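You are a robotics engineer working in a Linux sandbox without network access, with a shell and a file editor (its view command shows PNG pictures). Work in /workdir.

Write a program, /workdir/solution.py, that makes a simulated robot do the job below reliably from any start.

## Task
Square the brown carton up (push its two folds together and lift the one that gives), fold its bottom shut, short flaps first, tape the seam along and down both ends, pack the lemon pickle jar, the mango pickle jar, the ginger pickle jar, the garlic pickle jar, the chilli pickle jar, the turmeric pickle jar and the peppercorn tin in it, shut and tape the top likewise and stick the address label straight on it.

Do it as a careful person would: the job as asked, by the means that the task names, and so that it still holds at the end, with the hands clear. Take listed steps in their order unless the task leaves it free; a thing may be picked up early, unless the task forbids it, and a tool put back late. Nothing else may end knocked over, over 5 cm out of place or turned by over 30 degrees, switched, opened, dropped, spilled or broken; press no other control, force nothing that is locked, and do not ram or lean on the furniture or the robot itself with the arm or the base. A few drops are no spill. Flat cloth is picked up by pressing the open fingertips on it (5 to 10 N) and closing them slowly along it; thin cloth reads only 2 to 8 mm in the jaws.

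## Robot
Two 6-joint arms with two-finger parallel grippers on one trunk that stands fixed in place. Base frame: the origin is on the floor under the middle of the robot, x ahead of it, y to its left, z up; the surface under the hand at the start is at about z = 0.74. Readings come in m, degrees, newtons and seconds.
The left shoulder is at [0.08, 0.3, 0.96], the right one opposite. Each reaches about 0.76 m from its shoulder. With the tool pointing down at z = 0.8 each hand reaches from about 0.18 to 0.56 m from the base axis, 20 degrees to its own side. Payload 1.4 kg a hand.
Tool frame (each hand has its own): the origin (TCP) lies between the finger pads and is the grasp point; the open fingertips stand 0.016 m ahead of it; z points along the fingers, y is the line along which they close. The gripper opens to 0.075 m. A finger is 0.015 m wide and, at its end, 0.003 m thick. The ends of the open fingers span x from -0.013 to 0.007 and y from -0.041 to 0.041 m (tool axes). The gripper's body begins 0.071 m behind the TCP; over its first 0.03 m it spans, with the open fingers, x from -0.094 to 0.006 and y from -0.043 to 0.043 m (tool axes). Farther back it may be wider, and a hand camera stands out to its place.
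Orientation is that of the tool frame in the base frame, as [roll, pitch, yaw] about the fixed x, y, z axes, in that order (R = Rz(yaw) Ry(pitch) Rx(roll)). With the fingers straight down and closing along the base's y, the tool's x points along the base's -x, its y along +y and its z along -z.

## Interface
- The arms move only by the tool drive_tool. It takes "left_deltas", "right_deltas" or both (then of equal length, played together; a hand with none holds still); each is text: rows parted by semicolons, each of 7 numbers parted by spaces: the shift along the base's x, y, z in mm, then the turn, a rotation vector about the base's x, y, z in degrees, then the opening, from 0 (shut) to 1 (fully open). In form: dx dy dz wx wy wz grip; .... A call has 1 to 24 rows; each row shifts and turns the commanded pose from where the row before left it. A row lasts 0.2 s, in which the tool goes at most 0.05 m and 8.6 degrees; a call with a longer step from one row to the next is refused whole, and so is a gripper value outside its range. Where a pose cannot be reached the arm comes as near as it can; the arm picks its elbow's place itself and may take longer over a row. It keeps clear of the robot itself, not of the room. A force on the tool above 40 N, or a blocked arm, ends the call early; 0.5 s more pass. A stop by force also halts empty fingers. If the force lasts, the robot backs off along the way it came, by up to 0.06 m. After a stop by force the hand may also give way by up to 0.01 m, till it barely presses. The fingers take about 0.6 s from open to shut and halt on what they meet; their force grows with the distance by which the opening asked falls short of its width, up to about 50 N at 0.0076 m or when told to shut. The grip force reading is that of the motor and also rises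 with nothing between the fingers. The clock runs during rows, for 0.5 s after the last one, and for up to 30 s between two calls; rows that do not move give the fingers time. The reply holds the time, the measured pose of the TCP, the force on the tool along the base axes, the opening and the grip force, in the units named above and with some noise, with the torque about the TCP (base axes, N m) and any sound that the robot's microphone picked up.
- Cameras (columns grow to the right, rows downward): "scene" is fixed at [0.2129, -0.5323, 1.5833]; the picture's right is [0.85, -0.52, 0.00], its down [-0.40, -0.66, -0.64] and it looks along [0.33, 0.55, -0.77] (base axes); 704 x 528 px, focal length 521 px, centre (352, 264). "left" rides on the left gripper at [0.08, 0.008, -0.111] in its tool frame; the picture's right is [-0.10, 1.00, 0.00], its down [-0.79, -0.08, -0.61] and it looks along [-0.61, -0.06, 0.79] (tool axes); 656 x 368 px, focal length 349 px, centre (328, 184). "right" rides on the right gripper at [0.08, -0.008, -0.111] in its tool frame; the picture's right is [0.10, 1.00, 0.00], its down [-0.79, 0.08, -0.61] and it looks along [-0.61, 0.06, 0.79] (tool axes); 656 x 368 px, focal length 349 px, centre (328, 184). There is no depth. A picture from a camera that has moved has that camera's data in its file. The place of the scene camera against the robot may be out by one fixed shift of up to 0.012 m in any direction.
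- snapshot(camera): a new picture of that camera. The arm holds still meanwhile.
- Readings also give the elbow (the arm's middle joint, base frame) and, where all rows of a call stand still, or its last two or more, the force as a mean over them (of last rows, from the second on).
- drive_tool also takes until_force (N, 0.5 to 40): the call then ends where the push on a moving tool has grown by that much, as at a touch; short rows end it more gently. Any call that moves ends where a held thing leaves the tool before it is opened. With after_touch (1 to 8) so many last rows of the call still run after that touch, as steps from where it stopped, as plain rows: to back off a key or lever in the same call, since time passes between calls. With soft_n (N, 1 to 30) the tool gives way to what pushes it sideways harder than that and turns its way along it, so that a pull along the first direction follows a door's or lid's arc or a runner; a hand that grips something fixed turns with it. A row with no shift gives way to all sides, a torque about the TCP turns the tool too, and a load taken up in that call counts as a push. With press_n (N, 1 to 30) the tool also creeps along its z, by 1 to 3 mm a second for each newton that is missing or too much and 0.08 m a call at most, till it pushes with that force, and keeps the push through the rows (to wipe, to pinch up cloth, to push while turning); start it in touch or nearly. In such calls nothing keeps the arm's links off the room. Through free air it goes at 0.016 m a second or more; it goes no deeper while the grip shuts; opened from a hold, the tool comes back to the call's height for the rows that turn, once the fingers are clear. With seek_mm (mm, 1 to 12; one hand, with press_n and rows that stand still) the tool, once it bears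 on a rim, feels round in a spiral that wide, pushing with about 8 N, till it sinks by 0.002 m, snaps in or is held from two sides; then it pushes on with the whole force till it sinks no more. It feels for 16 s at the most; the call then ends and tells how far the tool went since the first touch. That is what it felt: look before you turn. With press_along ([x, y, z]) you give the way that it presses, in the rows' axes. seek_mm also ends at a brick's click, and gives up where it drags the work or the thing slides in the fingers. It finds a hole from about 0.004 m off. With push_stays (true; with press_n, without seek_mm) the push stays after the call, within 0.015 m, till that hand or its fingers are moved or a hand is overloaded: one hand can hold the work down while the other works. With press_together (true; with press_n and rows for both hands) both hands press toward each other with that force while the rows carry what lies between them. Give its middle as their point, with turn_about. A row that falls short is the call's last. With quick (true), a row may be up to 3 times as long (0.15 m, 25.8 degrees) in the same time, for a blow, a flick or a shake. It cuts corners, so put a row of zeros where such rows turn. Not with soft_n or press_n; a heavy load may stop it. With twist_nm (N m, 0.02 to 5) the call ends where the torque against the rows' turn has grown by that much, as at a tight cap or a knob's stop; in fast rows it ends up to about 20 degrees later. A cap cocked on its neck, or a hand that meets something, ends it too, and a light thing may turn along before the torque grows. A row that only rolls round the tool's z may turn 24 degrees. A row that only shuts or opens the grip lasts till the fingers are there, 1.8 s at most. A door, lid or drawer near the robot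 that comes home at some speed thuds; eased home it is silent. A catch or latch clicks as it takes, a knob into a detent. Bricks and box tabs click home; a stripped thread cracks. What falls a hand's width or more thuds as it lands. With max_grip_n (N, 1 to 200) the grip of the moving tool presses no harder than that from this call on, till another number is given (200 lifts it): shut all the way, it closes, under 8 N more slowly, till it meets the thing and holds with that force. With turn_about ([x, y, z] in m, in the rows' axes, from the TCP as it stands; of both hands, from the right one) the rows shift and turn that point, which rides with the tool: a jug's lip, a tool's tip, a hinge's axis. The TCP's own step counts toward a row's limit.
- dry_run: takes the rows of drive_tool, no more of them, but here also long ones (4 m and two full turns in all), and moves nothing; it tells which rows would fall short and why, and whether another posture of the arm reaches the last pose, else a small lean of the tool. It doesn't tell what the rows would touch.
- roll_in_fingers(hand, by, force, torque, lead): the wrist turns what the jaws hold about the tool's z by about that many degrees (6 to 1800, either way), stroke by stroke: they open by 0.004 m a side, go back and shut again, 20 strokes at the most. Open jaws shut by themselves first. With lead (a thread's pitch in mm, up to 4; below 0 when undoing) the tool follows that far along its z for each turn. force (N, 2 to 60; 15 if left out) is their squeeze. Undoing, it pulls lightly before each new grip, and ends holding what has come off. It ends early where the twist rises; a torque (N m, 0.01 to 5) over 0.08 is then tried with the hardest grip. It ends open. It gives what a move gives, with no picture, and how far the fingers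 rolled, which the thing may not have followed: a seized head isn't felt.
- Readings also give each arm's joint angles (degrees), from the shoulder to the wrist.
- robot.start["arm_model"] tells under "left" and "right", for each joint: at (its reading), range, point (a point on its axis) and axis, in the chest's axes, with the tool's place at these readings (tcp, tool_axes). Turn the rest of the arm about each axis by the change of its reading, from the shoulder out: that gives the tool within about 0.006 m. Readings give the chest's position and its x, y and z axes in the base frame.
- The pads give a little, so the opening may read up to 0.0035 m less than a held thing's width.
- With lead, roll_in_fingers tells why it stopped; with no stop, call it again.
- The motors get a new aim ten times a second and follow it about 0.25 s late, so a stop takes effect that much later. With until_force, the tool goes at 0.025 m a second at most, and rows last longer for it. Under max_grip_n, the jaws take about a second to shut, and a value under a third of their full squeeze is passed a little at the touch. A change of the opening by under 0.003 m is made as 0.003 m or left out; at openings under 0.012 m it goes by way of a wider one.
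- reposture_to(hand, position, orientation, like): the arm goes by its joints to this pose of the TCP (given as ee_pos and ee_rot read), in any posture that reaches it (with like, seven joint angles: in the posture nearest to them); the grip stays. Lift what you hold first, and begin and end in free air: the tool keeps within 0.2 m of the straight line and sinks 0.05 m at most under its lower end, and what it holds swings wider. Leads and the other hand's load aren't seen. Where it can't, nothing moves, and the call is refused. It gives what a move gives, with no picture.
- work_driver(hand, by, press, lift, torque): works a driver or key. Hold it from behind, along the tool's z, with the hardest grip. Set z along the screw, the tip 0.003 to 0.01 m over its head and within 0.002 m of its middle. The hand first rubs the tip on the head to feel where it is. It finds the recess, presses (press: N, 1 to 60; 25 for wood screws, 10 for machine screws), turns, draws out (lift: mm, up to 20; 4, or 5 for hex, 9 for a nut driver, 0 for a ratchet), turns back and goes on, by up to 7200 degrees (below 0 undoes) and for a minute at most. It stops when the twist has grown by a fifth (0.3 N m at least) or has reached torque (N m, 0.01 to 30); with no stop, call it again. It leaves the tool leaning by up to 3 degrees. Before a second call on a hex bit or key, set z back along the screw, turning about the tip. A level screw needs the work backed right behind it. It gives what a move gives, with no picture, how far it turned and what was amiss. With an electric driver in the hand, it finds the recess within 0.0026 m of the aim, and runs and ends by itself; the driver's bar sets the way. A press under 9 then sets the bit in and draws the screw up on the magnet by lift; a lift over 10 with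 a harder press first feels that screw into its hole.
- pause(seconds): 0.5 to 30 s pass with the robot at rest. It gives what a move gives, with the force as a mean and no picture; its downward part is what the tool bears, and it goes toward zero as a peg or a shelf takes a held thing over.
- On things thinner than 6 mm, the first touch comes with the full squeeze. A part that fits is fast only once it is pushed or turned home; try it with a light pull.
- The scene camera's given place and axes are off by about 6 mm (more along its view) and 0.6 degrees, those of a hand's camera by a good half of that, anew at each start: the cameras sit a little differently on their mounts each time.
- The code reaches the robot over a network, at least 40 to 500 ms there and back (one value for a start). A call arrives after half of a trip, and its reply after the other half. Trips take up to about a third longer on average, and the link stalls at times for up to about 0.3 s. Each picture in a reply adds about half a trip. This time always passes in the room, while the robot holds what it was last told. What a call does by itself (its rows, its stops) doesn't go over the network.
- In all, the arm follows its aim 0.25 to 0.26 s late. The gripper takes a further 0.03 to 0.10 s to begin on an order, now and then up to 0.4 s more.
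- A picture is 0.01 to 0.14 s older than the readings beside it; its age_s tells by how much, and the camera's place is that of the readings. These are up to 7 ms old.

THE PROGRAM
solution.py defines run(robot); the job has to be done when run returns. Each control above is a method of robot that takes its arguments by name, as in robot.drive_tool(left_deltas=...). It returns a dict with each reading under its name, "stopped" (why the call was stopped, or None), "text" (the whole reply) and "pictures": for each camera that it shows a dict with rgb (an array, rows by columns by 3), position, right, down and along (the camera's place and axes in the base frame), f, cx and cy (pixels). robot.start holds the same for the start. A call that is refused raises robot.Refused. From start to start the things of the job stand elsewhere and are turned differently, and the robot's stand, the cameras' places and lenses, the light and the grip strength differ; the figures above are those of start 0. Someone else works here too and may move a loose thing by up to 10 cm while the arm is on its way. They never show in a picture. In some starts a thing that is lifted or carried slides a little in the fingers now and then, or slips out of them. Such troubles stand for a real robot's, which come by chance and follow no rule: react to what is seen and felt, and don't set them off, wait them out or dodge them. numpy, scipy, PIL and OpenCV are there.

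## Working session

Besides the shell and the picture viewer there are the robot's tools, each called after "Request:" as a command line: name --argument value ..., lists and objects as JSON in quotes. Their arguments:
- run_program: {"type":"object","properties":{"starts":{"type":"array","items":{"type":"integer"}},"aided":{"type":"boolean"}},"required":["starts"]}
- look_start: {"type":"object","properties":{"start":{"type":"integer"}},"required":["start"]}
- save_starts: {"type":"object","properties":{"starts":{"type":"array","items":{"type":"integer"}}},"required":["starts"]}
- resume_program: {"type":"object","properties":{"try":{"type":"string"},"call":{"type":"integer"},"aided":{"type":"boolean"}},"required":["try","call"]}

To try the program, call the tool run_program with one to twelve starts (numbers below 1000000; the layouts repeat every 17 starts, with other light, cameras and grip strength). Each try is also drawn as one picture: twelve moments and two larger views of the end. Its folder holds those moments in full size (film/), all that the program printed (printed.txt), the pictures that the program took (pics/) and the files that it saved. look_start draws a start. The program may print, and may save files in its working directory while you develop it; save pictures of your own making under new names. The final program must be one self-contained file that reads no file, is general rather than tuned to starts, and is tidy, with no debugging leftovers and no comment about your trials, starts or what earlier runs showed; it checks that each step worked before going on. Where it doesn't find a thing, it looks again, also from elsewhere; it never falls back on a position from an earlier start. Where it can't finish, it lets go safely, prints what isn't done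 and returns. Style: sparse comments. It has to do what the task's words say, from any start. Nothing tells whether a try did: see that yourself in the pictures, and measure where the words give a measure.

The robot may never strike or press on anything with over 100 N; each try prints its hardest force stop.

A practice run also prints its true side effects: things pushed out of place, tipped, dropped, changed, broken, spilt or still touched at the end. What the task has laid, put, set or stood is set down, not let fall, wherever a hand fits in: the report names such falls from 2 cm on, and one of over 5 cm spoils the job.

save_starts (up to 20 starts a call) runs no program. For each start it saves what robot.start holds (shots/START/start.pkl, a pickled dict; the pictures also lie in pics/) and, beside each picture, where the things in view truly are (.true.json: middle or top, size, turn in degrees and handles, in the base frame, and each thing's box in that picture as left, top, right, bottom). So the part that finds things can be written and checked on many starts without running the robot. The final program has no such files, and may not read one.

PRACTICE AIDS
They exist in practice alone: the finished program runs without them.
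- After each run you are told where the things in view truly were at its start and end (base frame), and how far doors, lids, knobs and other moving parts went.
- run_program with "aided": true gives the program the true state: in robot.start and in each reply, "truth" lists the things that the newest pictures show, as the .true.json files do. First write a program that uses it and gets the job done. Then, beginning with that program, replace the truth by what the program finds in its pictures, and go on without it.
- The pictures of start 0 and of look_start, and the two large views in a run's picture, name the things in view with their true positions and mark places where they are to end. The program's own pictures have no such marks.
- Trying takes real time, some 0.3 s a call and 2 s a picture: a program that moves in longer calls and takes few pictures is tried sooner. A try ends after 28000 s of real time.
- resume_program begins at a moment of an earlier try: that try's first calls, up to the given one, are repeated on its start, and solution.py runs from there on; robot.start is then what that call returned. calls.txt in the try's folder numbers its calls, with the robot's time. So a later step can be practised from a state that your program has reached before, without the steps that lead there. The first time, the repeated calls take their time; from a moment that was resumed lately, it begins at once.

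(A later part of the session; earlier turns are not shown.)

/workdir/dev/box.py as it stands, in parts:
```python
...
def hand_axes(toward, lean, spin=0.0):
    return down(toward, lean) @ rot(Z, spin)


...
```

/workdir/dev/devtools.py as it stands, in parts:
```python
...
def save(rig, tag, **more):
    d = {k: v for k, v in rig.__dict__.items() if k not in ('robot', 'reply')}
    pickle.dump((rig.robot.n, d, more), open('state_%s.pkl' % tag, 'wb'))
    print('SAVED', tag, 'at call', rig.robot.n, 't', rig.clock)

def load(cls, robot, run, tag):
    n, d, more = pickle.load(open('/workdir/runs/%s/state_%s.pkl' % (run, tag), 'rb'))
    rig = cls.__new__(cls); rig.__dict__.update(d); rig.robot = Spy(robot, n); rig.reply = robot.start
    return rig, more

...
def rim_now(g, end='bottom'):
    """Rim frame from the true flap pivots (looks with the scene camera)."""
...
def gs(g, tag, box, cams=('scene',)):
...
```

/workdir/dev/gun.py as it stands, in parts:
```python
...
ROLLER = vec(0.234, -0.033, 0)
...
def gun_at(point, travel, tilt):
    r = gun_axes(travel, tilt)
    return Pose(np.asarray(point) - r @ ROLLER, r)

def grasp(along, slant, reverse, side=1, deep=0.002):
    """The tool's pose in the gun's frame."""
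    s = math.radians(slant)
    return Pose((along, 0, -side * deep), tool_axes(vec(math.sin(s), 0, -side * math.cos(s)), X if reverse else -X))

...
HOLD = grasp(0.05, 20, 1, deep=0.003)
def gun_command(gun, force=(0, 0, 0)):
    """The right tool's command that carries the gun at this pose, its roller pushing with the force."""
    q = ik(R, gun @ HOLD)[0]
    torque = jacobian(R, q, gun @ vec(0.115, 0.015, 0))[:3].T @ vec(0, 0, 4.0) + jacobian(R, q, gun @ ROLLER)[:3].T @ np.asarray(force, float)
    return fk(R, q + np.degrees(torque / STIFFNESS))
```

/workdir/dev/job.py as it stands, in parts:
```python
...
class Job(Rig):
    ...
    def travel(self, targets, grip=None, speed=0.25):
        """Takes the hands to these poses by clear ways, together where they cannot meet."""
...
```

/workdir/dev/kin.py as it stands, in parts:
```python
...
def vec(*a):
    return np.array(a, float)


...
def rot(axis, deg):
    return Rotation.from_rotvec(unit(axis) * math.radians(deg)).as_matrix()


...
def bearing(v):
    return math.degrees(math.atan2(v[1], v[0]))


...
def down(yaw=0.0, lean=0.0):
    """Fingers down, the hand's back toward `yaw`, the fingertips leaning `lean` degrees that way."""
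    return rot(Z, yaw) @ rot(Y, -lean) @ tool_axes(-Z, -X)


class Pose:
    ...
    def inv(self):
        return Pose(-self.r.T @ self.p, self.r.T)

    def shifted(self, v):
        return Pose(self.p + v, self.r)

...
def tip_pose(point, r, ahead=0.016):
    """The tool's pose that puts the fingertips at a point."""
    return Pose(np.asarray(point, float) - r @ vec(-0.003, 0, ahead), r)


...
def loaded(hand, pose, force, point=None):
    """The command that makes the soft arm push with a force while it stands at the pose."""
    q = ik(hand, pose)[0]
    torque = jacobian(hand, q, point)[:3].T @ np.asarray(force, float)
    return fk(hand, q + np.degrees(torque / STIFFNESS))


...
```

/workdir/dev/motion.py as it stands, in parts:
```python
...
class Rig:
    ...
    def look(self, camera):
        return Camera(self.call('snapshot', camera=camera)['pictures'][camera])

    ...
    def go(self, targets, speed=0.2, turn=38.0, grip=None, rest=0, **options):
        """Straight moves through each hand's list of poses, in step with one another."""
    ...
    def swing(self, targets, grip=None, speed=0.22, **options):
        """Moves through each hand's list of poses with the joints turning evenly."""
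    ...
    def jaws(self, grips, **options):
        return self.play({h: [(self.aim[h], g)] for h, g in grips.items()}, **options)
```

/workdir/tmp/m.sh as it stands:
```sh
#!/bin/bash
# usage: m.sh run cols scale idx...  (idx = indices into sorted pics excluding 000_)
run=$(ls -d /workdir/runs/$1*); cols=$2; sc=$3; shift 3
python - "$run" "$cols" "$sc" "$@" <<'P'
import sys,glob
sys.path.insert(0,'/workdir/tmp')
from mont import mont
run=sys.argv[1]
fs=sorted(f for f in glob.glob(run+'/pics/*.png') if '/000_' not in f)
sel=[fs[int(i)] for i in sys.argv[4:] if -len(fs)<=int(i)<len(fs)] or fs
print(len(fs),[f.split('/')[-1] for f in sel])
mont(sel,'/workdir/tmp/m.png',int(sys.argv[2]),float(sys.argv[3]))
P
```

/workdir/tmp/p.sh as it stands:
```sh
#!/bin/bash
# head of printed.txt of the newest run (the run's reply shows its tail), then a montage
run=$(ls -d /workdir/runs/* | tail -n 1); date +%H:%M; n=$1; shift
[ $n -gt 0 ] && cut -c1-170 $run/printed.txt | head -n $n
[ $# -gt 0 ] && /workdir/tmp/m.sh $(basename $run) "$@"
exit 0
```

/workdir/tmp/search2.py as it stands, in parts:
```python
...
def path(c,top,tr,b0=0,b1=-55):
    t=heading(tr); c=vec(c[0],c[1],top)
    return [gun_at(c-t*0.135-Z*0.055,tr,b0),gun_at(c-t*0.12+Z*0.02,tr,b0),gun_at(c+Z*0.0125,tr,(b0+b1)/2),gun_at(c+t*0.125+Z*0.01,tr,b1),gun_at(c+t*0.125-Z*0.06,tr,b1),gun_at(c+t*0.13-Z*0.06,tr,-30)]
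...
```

Request:
resume_program --try "050_start6" --call 247 --aided true

```text
start 6: the program ran to its end; ended at 406 s after 21 calls; force stops 0; side effects: pc mango on the floor; pc mango was dropped, not set down; picture: runs/054_start6/film.png
truly, at the start (base frame, m): brown carton middle [0.435, 0.03, 0.742], turned -90.0 degrees; lemon pickle jar middle [0.26, 0.24, 0.775], turned -124.0 degrees; brown carton inside top [0.393, 0.03, 0.823], turned -90.0 degrees; mango pickle jar middle [0.376, 0.186, 0.775], turned -51.0 degrees; ginger pickle jar middle [0.609, 0.344, 0.775], turned -44.0 degrees; garlic pickle jar middle [0.402, 0.403, 0.775], turned 85.0 degrees; chilli pickle jar middle [0.565, 0.22, 0.775], turned 149.0 degrees; turmeric pickle jar middle [0.604, 0.131, 0.775], turned -24.0 degrees; peppercorn tin middle [0.643, 0.263, 0.766], turned 78.0 degrees; address label middle [0.65, -0.31, 0.815], turned -90.0 degrees; brown carton back bottom flap middle [0.346, -0.13, 0.751], turned to 0.0 degrees (shut 90.0, open 0.0); brown carton front bottom flap middle [0.346, 0.03, 0.742], turned to 0.0 degrees (shut 90.0, open 0.0); brown carton left bottom flap middle [0.35, 0.06, 0.748], turned to 0.0 degrees (shut 90.0, open 0.0); brown carton right bottom flap middle [0.35, -0.16, 0.745], turned to -0.0 degrees (shut 90.0, open 0.0); brown carton back wall middle [0.435, -0.13, 0.751], turned to 178.0 degrees (shut 90.0, open 0.0); brown carton left wall middle [0.435, 0.06, 0.748], turned to 2.0 degrees (shut 90.0, open 0.0)
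truly, at the end (base frame, m): brown carton middle [0.374, -0.122, 0.869], turned -43.0 degrees; lemon pickle jar middle [0.26, 0.24, 0.775], turned -124.0 degrees; brown carton inside top [0.43, -0.063, 0.911], turned -43.0 degrees; ginger pickle jar middle [0.609, 0.344, 0.775], turned -44.0 degrees; garlic pickle jar middle [0.402, 0.403, 0.775], turned 85.0 degrees; chilli pickle jar middle [0.565, 0.22, 0.775], turned 149.0 degrees; turmeric pickle jar middle [0.604, 0.131, 0.775], turned -24.0 degrees; peppercorn tin middle [0.643, 0.263, 0.766], turned 78.0 degrees; address label middle [0.65, -0.31, 0.815], turned -90.0 degrees; brown carton left wall middle [0.349, 0.014, 0.869], turned to 90.0 degrees (shut 90.0, open 0.0); red tape gun middle [0.44, -0.372, 0.769], turned 51.0 degrees; brown carton left bottom flap middle [0.378, -0.013, 0.906], turned to 99.5 degrees (shut 90.0, open 0.0); brown carton back bottom flap middle [0.458, -0.033, 0.917], turned to 90.9 degrees (shut 90.0, open 0.0); brown carton front bottom flap middle [0.402, -0.093, 0.917], turned to 90.7 degrees (shut 90.0, open 0.0); brown carton left top flap middle [0.349, 0.014, 0.784], turned to 1.0 degrees (shut 90.0, open 0.0); brown carton back wall middle [0.486, -0.003, 0.869], turned to 90.0 degrees (shut 90.0, open 0.0)
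truly, parts that move: brown carton back bottom flap turns from 90 (shut) to 0 (open) degrees: 0 at the start, 0 to 90.9 on the way, 90.9 at the end; brown carton front bottom flap turns from 90 (shut) to 0 (open) degrees: 0 at the start, 0 to 90.8 on the way, 90.7 at the end; brown carton left bottom flap turns from 90 (shut) to 0 (open) degrees: 0 at the start, 0 to 99.5 on the way, 99.5 at the end; brown carton right bottom flap turns from 90 (shut) to 0 (open) degrees: -0 at the start, -0 to -0 on the way, -0 at the end; brown carton back wall turns from 90 (shut) to 0 (open) degrees: 178 at the start, 90 to 178 on the way, 90 at the end; brown carton left wall turns from 90 (shut) to 0 (open) degrees: 2 at the start, 2 to 90 on the way, 90 at the end; brown carton back top flap turns from 90 (shut) to 0 (open) degrees: 3.7 at the start, 1.8 to 3.7 on the way, 1.8 at the end; brown carton left top flap turns from 90 (shut) to 0 (open) degrees: 1 at the start, 1 to 1 on the way, 1 at the end
  [249 drive_tool]  {'heard': 'rip'}
#249 edge roller [0.097 0.005 0.029] beta -53 roll 0 yaw 1 F [-2.  3.  1.] [-0.001 -0.    -0.048] bb=91 fb=91 
#250 over roller [0.107 0.009 0.03 ] beta -58 roll 1 yaw 2 F [-2.  1.  1.] [-0.001 -0.001 -0.048] bb=91 fb=91 
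#251 corner roller [0.083 0.019 0.031] beta -61 roll 1 yaw 5 F [ 0. -0. -1.] [-0.001 -0.001 -0.048] bb=91 fb=91 
#252 wall roller [0.028 0.024 0.031] beta -64 roll 2 yaw 8 F [ 4. -2. -1.] [-0.001 -0.001 -0.048] bb=91 fb=91 
#254 wall roller [0.02  0.014 0.027] beta -67 roll 0 yaw 8 F [ 1. -0.  6.] [-0.001 -0.002 -0.048] bb=91 fb=91 
  [255 drive_tool]  {'heard': 'snap, rip'}
#255 cut roller [-0.003 -0.002  0.027] beta -51 roll -3 yaw 8 F [ 1. -1.  5.] [-0.001 -0.004 -0.048] bb=91 fb=91 
  [256 drive_tool]  {'heard': 'rip'}
  [257 drive_tool]  {'heard': 'snap'}
SAVED taped at call 268 t 405.1
```

```bash
cd /workdir; tmp/p.sh 0 2 1 -3 -1
```

```text
00:37
4 ['319_scene.png', '334_left.png']
```

View /workdir/tmp/m.png

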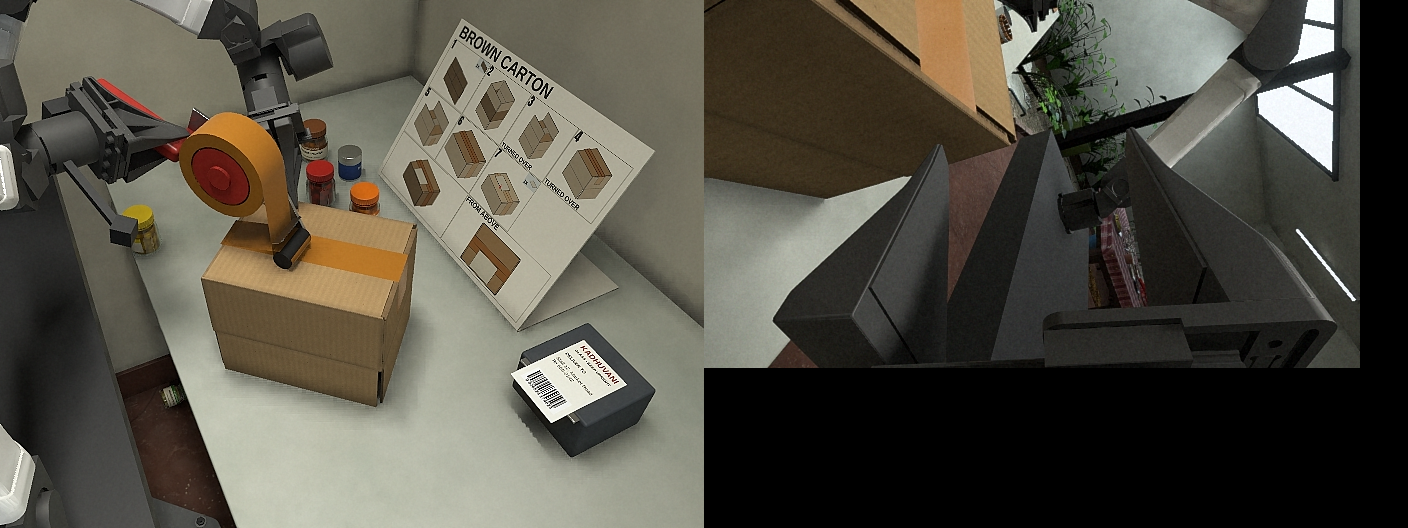

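```bash
cd /workdir; sed -i 's/^ROLLER = .*/ROLLER = vec(0.237, -0.046, 0)/' dev/gun.py; cat > solution.py <<'E'
import sys; sys.path.insert(0,'/workdir/dev')
from job import *
from devtools import *
def run(robot):
    g,m=load(Job,robot,'050_start6','end'); box=m['box']; bias=m['bias']; seam=bearing(box.r[:,0])
    def roller(): return box.inv()@(g.pose[R]@HOLD.inv()@ROLLER)
    def at(x,z,beta,F=(0,0,0),speed=0.05,tag='',cams=(),rest=0):
        g.go({R:gun_command(gun_at(box@(vec(x,0,z)+bias),seam,beta),box.r@vec(*F))},speed=speed,turn=25,rest=rest)
        bias[1]-=0.3*roller()[1]
        if tag: gs(g,tag,box,cams)
        return roller()
    side=tip_pose(box@vec(0.06,-0.058,0.004),hand_axes(seam+120,64,0)); g.go({L:loaded(L,side,-18*Z)},speed=0.08)
    x,_,top=roller()
    for k in range(8):
        x+=0.008; p=at(x,top,-50,(2,0,-5),tag='edge')
        if p[2]<top-0.006: break
    for k in range(4):
        p=at(max(p[0],0.128)+0.004*k,-0.01,-50,(0,0,-1),tag='corner')
        if p[2]<0: break
    p=at(0.1225,-0.008,-50,(-5,0,0),tag='touch'); xb=p[0]
    at(xb,-0.008,-50,(-6,0,0),tag='wall')
    at(xb,-0.05,-50,(-6,0,-2),tag='wall',cams=('scene',))
    at(xb,-0.05,-34,(-5,0,0),tag='cut'); at(0.15,-0.045,-35)
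    g.go({L:g.pose[L].shifted((0.0,0.08,0.05))}); at(0.15,0.06,-25,speed=0.1); at(0,0.08,-25,speed=0.15)
    G2=Pose((0.40,-0.45,0.769),rot(Z,55)); V=grasp(0.05,20,1,deep=0.003)
    T=gun_command(gun_at(box@vec(-0.2,0.05,0.05),seam,0))
    g.swing({R:[T,(G2@V).shifted((0,0,0.16))]}); g.go({R:(G2@V).shifted((0,0,0.03))},speed=0.1); g.go({R:(G2@V).shifted((0,0,0.003))},speed=0.05,rest=2)
    g.jaws({R:0.7}); g.go({R:(G2@V).shifted((0,0,0.1))}); box=rim_now(g); seam=bearing(box.r[:,0])
    g.blocks={'box':(box.shifted(-0.088*Z),vec(0.11,0.08,0.088))}
    g.travel({L:tip_pose(box@vec(0.15,0,-0.01),down(seam+180,15))},grip={L:1}); g.look(L)
    save(g,'taped',box=box)
E
```

```text
(no output)
```

Request:
resume_program --try "050_start6" --call 247 --aided true

```text
start 6: the program ran to its end; ended at 405 s after 22 calls; force stops 0; side effects: pc mango on the floor; pc mango was dropped, not set down; picture: runs/055_start6/film.png
truly, at the start (base frame, m): brown carton middle [0.435, 0.03, 0.742], turned -90.0 degrees; lemon pickle jar middle [0.26, 0.24, 0.775], turned -124.0 degrees; brown carton inside top [0.393, 0.03, 0.823], turned -90.0 degrees; mango pickle jar middle [0.376, 0.186, 0.775], turned -51.0 degrees; ginger pickle jar middle [0.609, 0.344, 0.775], turned -44.0 degrees; garlic pickle jar middle [0.402, 0.403, 0.775], turned 85.0 degrees; chilli pickle jar middle [0.565, 0.22, 0.775], turned 149.0 degrees; turmeric pickle jar middle [0.604, 0.131, 0.775], turned -24.0 degrees; peppercorn tin middle [0.643, 0.263, 0.766], turned 78.0 degrees; address label middle [0.65, -0.31, 0.815], turned -90.0 degrees; brown carton back bottom flap middle [0.346, -0.13, 0.751], turned to 0.0 degrees (shut 90.0, open 0.0); brown carton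 front bottom flap middle [0.346, 0.03, 0.742], turned to 0.0 degrees (shut 90.0, open 0.0); brown carton left bottom flap middle [0.35, 0.06, 0.748], turned to 0.0 degrees (shut 90.0, open 0.0); brown carton right bottom flap middle [0.35, -0.16, 0.745], turned to -0.0 degrees (shut 90.0, open 0.0); brown carton back wall middle [0.435, -0.13, 0.751], turned to 178.0 degrees (shut 90.0, open 0.0); brown carton left wall middle [0.435, 0.06, 0.748], turned to 2.0 degrees (shut 90.0, open 0.0)
truly, at the end (base frame, m): brown carton middle [0.373, -0.124, 0.869], turned -43.0 degrees; lemon pickle jar middle [0.26, 0.24, 0.775], turned -124.0 degrees; brown carton inside top [0.429, -0.064, 0.911], turned -43.0 degrees; ginger pickle jar middle [0.609, 0.344, 0.775], turned -44.0 degrees; chilli pickle jar middle [0.565, 0.22, 0.775], turned 149.0 degrees; turmeric pickle jar middle [0.604, 0.131, 0.775], turned -24.0 degrees; peppercorn tin middle [0.643, 0.263, 0.766], turned 78.0 degrees; address label middle [0.65, -0.31, 0.815], turned -90.0 degrees; brown carton left wall middle [0.348, 0.013, 0.869], turned to 90.0 degrees (shut 90.0, open 0.0); brown carton left bottom flap middle [0.377, -0.015, 0.907], turned to 99.5 degrees (shut 90.0, open 0.0); red tape gun middle [0.451, -0.37, 0.769], turned 51.0 degrees; brown carton left top flap middle [0.348, 0.012, 0.784], turned to 1.0 degrees (shut 90.0, open 0.0); brown carton front bottom flap middle [0.401, -0.094, 0.917], turned to 90.7 degrees (shut 90.0, open 0.0); brown carton back bottom flap middle [0.457, -0.034, 0.917], turned to 90.9 degrees (shut 90.0, open 0.0); brown carton back wall middle [0.485, -0.005, 0.869], turned to 90.0 degrees (shut 90.0, open 0.0); brown carton right bottom flap middle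 [0.481, -0.113, 0.907], turned to 99.3 degrees (shut 90.0, open 0.0)
truly, parts that move: brown carton back bottom flap turns from 90 (shut) to 0 (open) degrees: 0 at the start, 0 to 90.9 on the way, 90.9 at the end; brown carton front bottom flap turns from 90 (shut) to 0 (open) degrees: 0 at the start, 0 to 90.7 on the way, 90.7 at the end; brown carton left bottom flap turns from 90 (shut) to 0 (open) degrees: 0 at the start, 0 to 99.5 on the way, 99.5 at the end; brown carton right bottom flap turns from 90 (shut) to 0 (open) degrees: -0 at the start, -0 to 99.3 on the way, 99.3 at the end; brown carton back wall turns from 90 (shut) to 0 (open) degrees: 178 at the start, 90 to 178 on the way, 90 at the end; brown carton left wall turns from 90 (shut) to 0 (open) degrees: 2 at the start, 2 to 90 on the way, 90 at the end; brown carton left top flap turns from 90 (shut) to 0 (open) degrees: 1 at the start, 1 to 1 on the way, 1 at the end
  [249 drive_tool]  {'heard': 'rip'}
#249 edge roller [ 0.11  -0.003  0.017] beta -48 roll -1 yaw -1 F [-4.  4. -0.] [-0.001 -0.001 -0.048] bb=91 fb=91 
#250 edge roller [ 0.134 -0.003  0.001] beta -46 roll 0 yaw -2 F [-1.  1. -2.] [-0.001 -0.001 -0.048] bb=91 fb=91 
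#251 corner roller [ 0.136  0.005 -0.015] beta -49 roll 1 yaw -1 F [-2.  3. -4.] [-0.001 -0.001 -0.048] bb=91 fb=91 
  [252 drive_tool]  {'heard': 'rip'}
#252 touch roller [ 0.124  0.004 -0.01 ] beta -51 roll 0 yaw 1 F [ 8.  0. -4.] [-0.001 -0.002 -0.048] bb=91 fb=91 
#253 wall roller [ 0.124  0.003 -0.009] beta -50 roll 0 yaw 1 F [ 7. -0. -2.] [-0.001 -0.002 -0.048] bb=91 fb=91 
  [254 drive_tool]  {'heard': 'rip'}
#255 wall roller [ 0.125 -0.001 -0.048] beta -50 roll -0 yaw 0 F [ 7.  1. -1.] [-0.001 -0.002 -0.048] bb=91 fb=91 
  [256 drive_tool]  {'heard': 'snap'}
#256 cut roller [ 0.129 -0.007 -0.047] beta -34 roll -1 yaw -1 F [ 9. -1. -5.] [-0.001 -0.002 -0.048] bb=91 fb=91 
SAVED taped at call 269 t 404.1
```

```bash
cd /workdir; tmp/p.sh 0 2 1 -3 -1
```

```text
00:40
4 ['321_scene.png', '336_left.png']
```

View /workdir/tmp/m.png

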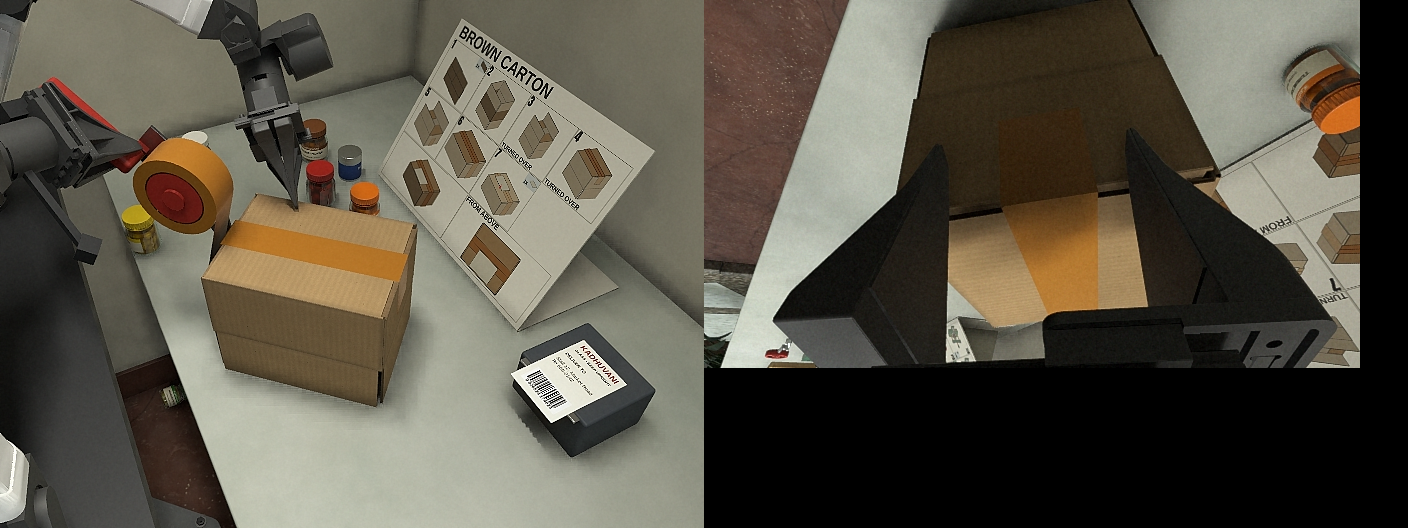

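```bash
cd /workdir; ls; ls dev; wc -l dev/*.py; cat tmp/p.sh; ls runs | tail -5
```

```text
dev
dev_old
pics
runs
shots
solution.py
start0
tmp
__pycache__
box.py
devtools.py
gun.py
job.py
kin.py
layouts.py
motion.py
plan.py
shape.py
viz.py
   31 dev/box.py
  107 dev/devtools.py
   33 dev/gun.py
   63 dev/job.py
  212 dev/kin.py
    7 dev/layouts.py
  141 dev/motion.py
   70 dev/plan.py
  112 dev/shape.py
   25 dev/viz.py
  801 total
#!/bin/bash
# head of printed.txt of the newest run (the run's reply shows its tail), then a montage
run=$(ls -d /workdir/runs/* | tail -n 1); date +%H:%M; n=$1; shift
[ $n -gt 0 ] && cut -c1-170 $run/printed.txt | head -n $n
[ $# -gt 0 ] && /workdir/tmp/m.sh $(basename $run) "$@"
exit 0
051_start6
052_start6
053_start6
054_start6
055_start6
```

```bash
cd /workdir; cat dev/kin.py dev/motion.py
```

```text
import math
import numpy as np
import cv2
from scipy.spatial.transform import Rotation, Slerp
from scipy.optimize import least_squares

L, R = 'left', 'right'
SIDE = {L: 1.0, R: -1.0}
OTHER = {L: R, R: L}
X, Y, Z = np.eye(3)
TABLE = 0.74


def vec(*a):
    return np.array(a, float)


def unit(v):
    v = np.asarray(v, float)
    return v / np.linalg.norm(v)


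def rot(axis, deg):
    return Rotation.from_rotvec(unit(axis) * math.radians(deg)).as_matrix()


def rexp(v):
    return Rotation.from_rotvec(v).as_matrix()


def rlog(m):
    return Rotation.from_matrix(m).as_rotvec()


def angle_between(a, b):
    return math.degrees(np.linalg.norm(rlog(a @ b.T)))


def wrap(deg, period=360.0):
    return (deg + period / 2) % period - period / 2


def heading(deg):
    return vec(math.cos(math.radians(deg)), math.sin(math.radians(deg)), 0)


def bearing(v):
    return math.degrees(math.atan2(v[1], v[0]))


def tool_axes(z, x):
    """Tool orientation with the fingers along z and the camera side toward x."""
    z = unit(z)
    x = unit(np.asarray(x, float) - z * np.dot(x, z))
    return np.column_stack([x, np.cross(z, x), z])


def down(yaw=0.0, lean=0.0):
    """Fingers down, the hand's back toward `yaw`, the fingertips leaning `lean` degrees that way."""
    return rot(Z, yaw) @ rot(Y, -lean) @ tool_axes(-Z, -X)


class Pose:
    def __init__(self, p=(0, 0, 0), r=None):
        self.p = np.array(p, float)
        self.r = np.eye(3) if r is None else np.array(r, float)

    def __matmul__(self, o):
        if isinstance(o, Pose):
            return Pose(self.p + self.r @ o.p, self.r @ o.r)
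        return np.asarray(o, float) @ self.r.T + self.p

    def inv(self):
        return Pose(-self.r.T @ self.p, self.r.T)

    def shifted(self, v):
        return Pose(self.p + v, self.r)

    def turned(self, m, about=None):
        c = self.p if about is None else np.asarray(about, float)
        return Pose(c + m @ (self.p - c), m @ self.r)

    def toward(self, o, t):
        return Pose(self.p + t * (o.p - self.p), rexp(t * rlog(o.r @ self.r.T)) @ self.r)

    def __repr__(self):
        return 'Pose(%s, z%s x%s)' % (np.round(self.p, 4), np.round(self.r[:, 2], 3), np.round(self.r[:, 0], 3))


# Joints: base yaw (to the left), shoulder, elbow, wrist pitch, wrist yaw (to the left), roll.
UPPER, FORE, FORE_TILT, WRIST = 0.264, math.hypot(0.245, 0.06), math.degrees(math.atan2(0.06, 0.245)), 0.074
WRIST_TO_TCP = vec(0.044, 0, 0.1663)
Q_LOW = vec(-148, -88, 2, -88, -88, -118)
Q_HIGH = vec(148, 118, 175, 88, 88, 118)


def joints_from_reading(hand, a):
    s = -SIDE[hand]
    return vec(s * a[0], a[1], a[3], a[4], -s * (a[5] - 90), s * a[6])


def reading_from_joints(hand, q):
    s = -SIDE[hand]
    return [s * q[0], q[1], 0.0, q[2], q[3], 90 - s * q[4], s * q[5]]


def _turn(i, deg):
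    c, s = math.cos(math.radians(deg)), math.sin(math.radians(deg))
    if i == 0:
        return np.array([[1, 0, 0], [0, c, -s], [0, s, c]])
    if i == 1:
        return np.array([[c, 0, s], [0, 1, 0], [-s, 0, c]])
    return np.array([[c, -s, 0], [s, c, 0], [0, 0, 1]])


def chain(hand, q):
    """The tool's pose, and a point on and the direction of each joint's axis."""
    base = vec(0.06, 0.3 * SIDE[hand], 0.96)
    r1 = _turn(2, q[0])
    shoulder = base + 0.02 * r1[:, 0]
    r2 = r1 @ _turn(1, q[1])
    elbow = shoulder + UPPER * r2[:, 2]
    r3 = r2 @ _turn(1, q[2] - 90)
    pitch = elbow + r3 @ vec(0.245, 0, 0.06)
    r4 = r3 @ _turn(1, q[3])
    wrist = pitch + WRIST * r4[:, 0]
    r5 = r4 @ _turn(2, q[4])
    r6 = r5 @ _turn(0, q[5]) @ np.array([[0, 0, 1], [0, 1, 0], [-1, 0, 0]])
    points = np.array([base, shoulder, elbow, pitch, wrist, wrist])
    axes = np.array([Z, r1[:, 1], r1[:, 1], r1[:, 1], r4[:, 2], r5[:, 0]])
    return Pose(wrist + r6 @ WRIST_TO_TCP, r6), points, axes


def fk(hand, q):
    return chain(hand, q)[0]


def ik(hand, pose):
    """Joint angles for a pose and the margin to the nearest joint limit in degrees (negative: out of reach)."""
    w = pose.p - pose.r @ WRIST_TO_TCP - vec(0.06, 0.3 * SIDE[hand], 0.96)
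    q1 = bearing(w)
    m = _turn(2, -q1) @ pose.r
    zx, zy, zz = m[:, 2]
    q5 = math.degrees(math.asin(max(-1.0, min(1.0, zy))))
    dip = math.degrees(math.atan2(-zz, zx))
    a = math.hypot(w[0], w[1]) - 0.02 - WRIST * math.cos(math.radians(dip))
    b = w[2] + WRIST * math.sin(math.radians(dip))
    d = math.hypot(a, b)
    c = (d * d - UPPER ** 2 - FORE ** 2) / (2 * UPPER * FORE)
    bend = math.acos(max(-1.0, min(1.0, c)))
    q2 = math.degrees(math.atan2(a, b) - math.atan2(FORE * math.sin(bend), UPPER + FORE * math.cos(bend)))
    q3 = math.degrees(bend) + FORE_TILT
    q4 = wrap(dip + 90 - q2 - q3)
    rest = (_turn(1, dip) @ _turn(2, q5)).T @ m
    q6 = math.degrees(math.atan2(rest[2, 1], rest[1, 1]))
    q = vec(q1, q2, q3, q4, q5, q6)
    margin = min((q - Q_LOW).min(), (Q_HIGH - q).min(), (UPPER + FORE - 0.004 - d) * 500)
    return q, margin


def jacobian(hand, q, point=None):
    pose, points, axes = chain(hand, q)
    p = pose.p if point is None else point
    return np.vstack([np.cross(axes, p - points).T, axes.T])


def tip_pose(point, r, ahead=0.016):
    """The tool's pose that puts the fingertips at a point."""
    return Pose(np.asarray(point, float) - r @ vec(-0.003, 0, ahead), r)


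STIFFNESS = vec(80, 80, 80, 20, 10, 10)


def loaded(hand, pose, force, point=None):
    """The command that makes the soft arm push with a force while it stands at the pose."""
    q = ik(hand, pose)[0]
    torque = jacobian(hand, q, point)[:3].T @ np.asarray(force, float)
    return fk(hand, q + np.degrees(torque / STIFFNESS))


def camera_mount(hand):
    s = SIDE[hand]
    axes = np.column_stack([(-0.097 * s, 0.995, 0), (-0.788, -0.077 * s, -0.611), (-0.608, -0.06 * s, 0.792)])
    return Pose((0.0803, 0.008 * s, -0.110), Rotation.from_matrix(axes).as_matrix())


def viewing(hand, eye, target, below):
    """The tool's pose that puts its camera at `eye`, looking at `target`, the picture's down toward `below`."""
    along = unit(np.asarray(target, float) - eye)
    d = unit(np.asarray(below, float) - along * np.dot(below, along))
    return Pose(eye, np.column_stack([np.cross(d, along), d, along])) @ camera_mount(hand).inv()


def palm(hand, yaw, roll, dip=25.0, ahead=15.0):
    """Fingers pointing inward at an end wall of a box that faces `yaw`, rolled about the box's long axis."""
    s = SIDE[hand]
    z = rot(Z, s * ahead) @ vec(0, -s * math.cos(math.radians(dip)), -math.sin(math.radians(dip)))
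    return rot(Z, yaw) @ rot(z, -s * roll) @ tool_axes(z, np.cross(z, Y) * -np.sign(np.cross(z, Y)[0]))


def eased(hand, pose, margin=8.0, about=(-0.003, 0, 0.016)):
    """The pose, turned about a point of the tool as little as keeps the joints off their limits."""
    if ik(hand, pose)[1] >= margin:
        return pose
    pivot = pose @ vec(*about)

    def misfit(v):
        q, least = ik(hand, pose.turned(rexp(v), pivot))
        return np.r_[np.degrees(v), 8 * np.maximum(margin - np.r_[q - Q_LOW, Q_HIGH - q, least], 0)]

    return pose.turned(rexp(least_squares(misfit, np.zeros(3), diff_step=None, x_scale=0.1, max_nfev=40).x), pivot)
from kin import *
import re


class Trouble(Exception):
    pass


class Camera:
    def __init__(self, shot, pose=None):
        self.rgb = shot['rgb']
        self.f, self.cx, self.cy = shot['f'], shot['cx'], shot['cy']
        axes = np.column_stack([shot['right'], shot['down'], shot['along']])
        self.pose = pose or Pose(shot['position'], Rotation.from_matrix(axes).as_matrix())

    def project(self, pts):
        c = (np.asarray(pts, float) - self.pose.p) @ self.pose.r
        z = np.maximum(c[..., 2], 1e-4)
        return np.stack([self.cx + self.f * c[..., 0] / z, self.cy + self.f * c[..., 1] / z], -1) - 0.5

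    def rays(self, uv):
        uv = np.asarray(uv, float) + 0.5
        d = np.stack([(uv[..., 0] - self.cx) / self.f, (uv[..., 1] - self.cy) / self.f, np.ones(uv.shape[:-1])], -1)
        return d @ self.pose.r.T

    def on_plane(self, uv, z):
        d = self.rays(uv)
        return self.pose.p + d * ((z - self.pose.p[2]) / d[..., 2])[..., None]


class Rig:
    """Both arms: readings, the commanded poses and motion along paths."""

    def __init__(self, robot):
        self.robot = robot
        self.pose, self.q, self.force, self.moment, self.width, self.squeeze = {}, {}, {}, {}, {}, {}
        self.read(robot.start)
        self.aim = dict(self.pose)
        self.grip = {h: min(1.0, self.width[h] / 0.0745) for h in (L, R)}

    def read(self, reply):
        self.reply = reply
        if 'clock' not in reply:
            return
        self.clock = reply['clock']
        for h in (L, R):
            self.pose[h] = Pose(reply[h + '_ee_pos'], Rotation.from_euler('xyz', reply[h + '_ee_rot'], degrees=True).as_matrix())
            self.q[h] = joints_from_reading(h, reply[h + '_joint angles'])
            self.force[h] = np.array(reply.get(h + '_mean force', reply[h + '_wrist_force']), float)
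            self.moment[h] = np.array(reply[h + '_moment'], float)
            self.width[h] = reply[h + '_width']
            self.squeeze[h] = reply[h + '_gripper_force']

    def call(self, name, **args):
        reply = getattr(self.robot, name)(**args)
        self.read(reply)
        return reply

    def look(self, camera):
        return Camera(self.call('snapshot', camera=camera)['pictures'][camera])

    def play(self, paths, **options):
        """Plays lists of (pose, grip), one entry a row; returns why it stopped, or None."""
        n = max(len(p) for p in paths.values())
        paths = {h: list(p) + [p[-1]] * (n - len(p)) for h, p in paths.items()}
        for h, path in paths.items():
            for pose, _ in path:
                q, margin = ik(h, pose)
                if margin < -4:
                    raise Trouble('the %s hand cannot reach %s %s' % (h, pose, np.round(q)))
        for i in range(0, n, 24):
            args, part = {}, {h: [(self.aim[h], self.grip[h])] + path[i:i + 24] for h, path in paths.items()}
            for h, path in part.items():
                rows = []
                for (at, _), (pose, grip) in zip(path, path[1:]):
                    step = np.r_[(pose.p - at.p) * 1000, np.degrees(rlog(pose.r @ at.r.T))]
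                    rows.append(' '.join('%.3f' % v for v in step) + ' %.4f' % grip)
                args[h + '_deltas'] = ';'.join(rows)
            reply = self.call('drive_tool', **args, **options)
            row = re.search(r'row (\d+)', reply['stopped'] or '')
            for h, path in part.items():
                self.aim[h], self.grip[h] = path[-1]
                if row:
                    k = min(int(row.group(1)), len(path) - 1)
                    a, b = path[k - 1][0], path[k][0]
                    d = b.p - a.p
                    t = (self.pose[h].p - a.p) @ d / (d @ d) if d @ d > 1e-8 else 1.0
                    self.aim[h] = Pose(a.p + t * d, a.toward(b, min(1.0, max(0.0, t))).r)
                    self.grip[h] = path[k][1]
                if np.linalg.norm(self.aim[h].p - self.pose[h].p) > 0.012 and reply['stopped']:
                    self.aim[h] = self.pose[h]
            if reply['stopped']:
                return reply['stopped']
            for key, text in reply.items():
                if 'hand out of reach' in key:
                    short = re.findall(r'short by ([\d.]+) m and ([\d.]+) deg', str(text))
                    if any(float(m) > 0.012 or float(deg) > 10 for m, deg in short):
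                        raise Trouble(key)
        return None

    def place(self, hand, pose):
        """Goes to a pose given outright, which also brings the commanded pose back in step."""
        self.call('reposture_to', hand=hand, position=[float(v) for v in pose.p],
                  orientation=[float(v) for v in Rotation.from_matrix(pose.r).as_euler('xyz', degrees=True)],
                  like=[float(v) for v in reading_from_joints(hand, ik(hand, pose)[0])])
        self.aim[hand] = pose

    def go(self, targets, speed=0.2, turn=38.0, grip=None, rest=0, **options):
        """Straight moves through each hand's list of poses, in step with one another."""
        targets = {h: [eased(h, p, 4) for p in ([t] if isinstance(t, Pose) else t)] for h, t in targets.items()}
        legs = max(len(t) for t in targets.values())
        paths = {h: [] for h in targets}
        grips = {h: (grip or {}).get(h, self.grip[h]) for h in targets}
        at = {h: self.aim[h] for h in targets}
        for k in range(legs):
            to = {h: t[min(k, len(t) - 1)] for h, t in targets.items()}
            n = max(1, max(math.ceil(max(np.linalg.norm(to[h].p - at[h].p) / speed, angle_between(to[h].r, at[h].r) / turn) / 0.2 - 1e-6) for h in to))
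            for h in to:
                paths[h] += [(at[h].toward(to[h], (i + 1) / n), grips[h]) for i in range(n)]
            at = to
        for h in paths:
            paths[h] += [paths[h][-1]] * rest
        return self.play(paths, **options)

    def swing(self, targets, grip=None, speed=0.22, **options):
        """Moves through each hand's list of poses with the joints turning evenly."""
        paths = {}
        for h, poses in targets.items():
            g = (grip or {}).get(h, self.grip[h])
            q, paths[h] = ik(h, self.aim[h])[0], []
            for pose in [poses] if isinstance(poses, Pose) else poses:
                to = ik(h, eased(h, pose, 4))[0]
                fine = [fk(h, q + (to - q) * t) for t in np.linspace(0, 1, 25)]
                worst = max(max(np.linalg.norm(a.p - b.p) / speed, angle_between(a.r, b.r) / 41.0) for a, b in zip(fine, fine[1:]))
                n = max(1, math.ceil(worst * 24 / 0.2), math.ceil(np.abs(to - q).max() / 12))
                paths[h] += [(fk(h, q + (to - q) * (i + 1) / n), g) for i in range(n)]
                q = to
        return self.play(paths, **options)

    def jaws(self, grips, **options):
        return self.play({h: [(self.aim[h], g)] for h, g in grips.items()}, **options)
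```

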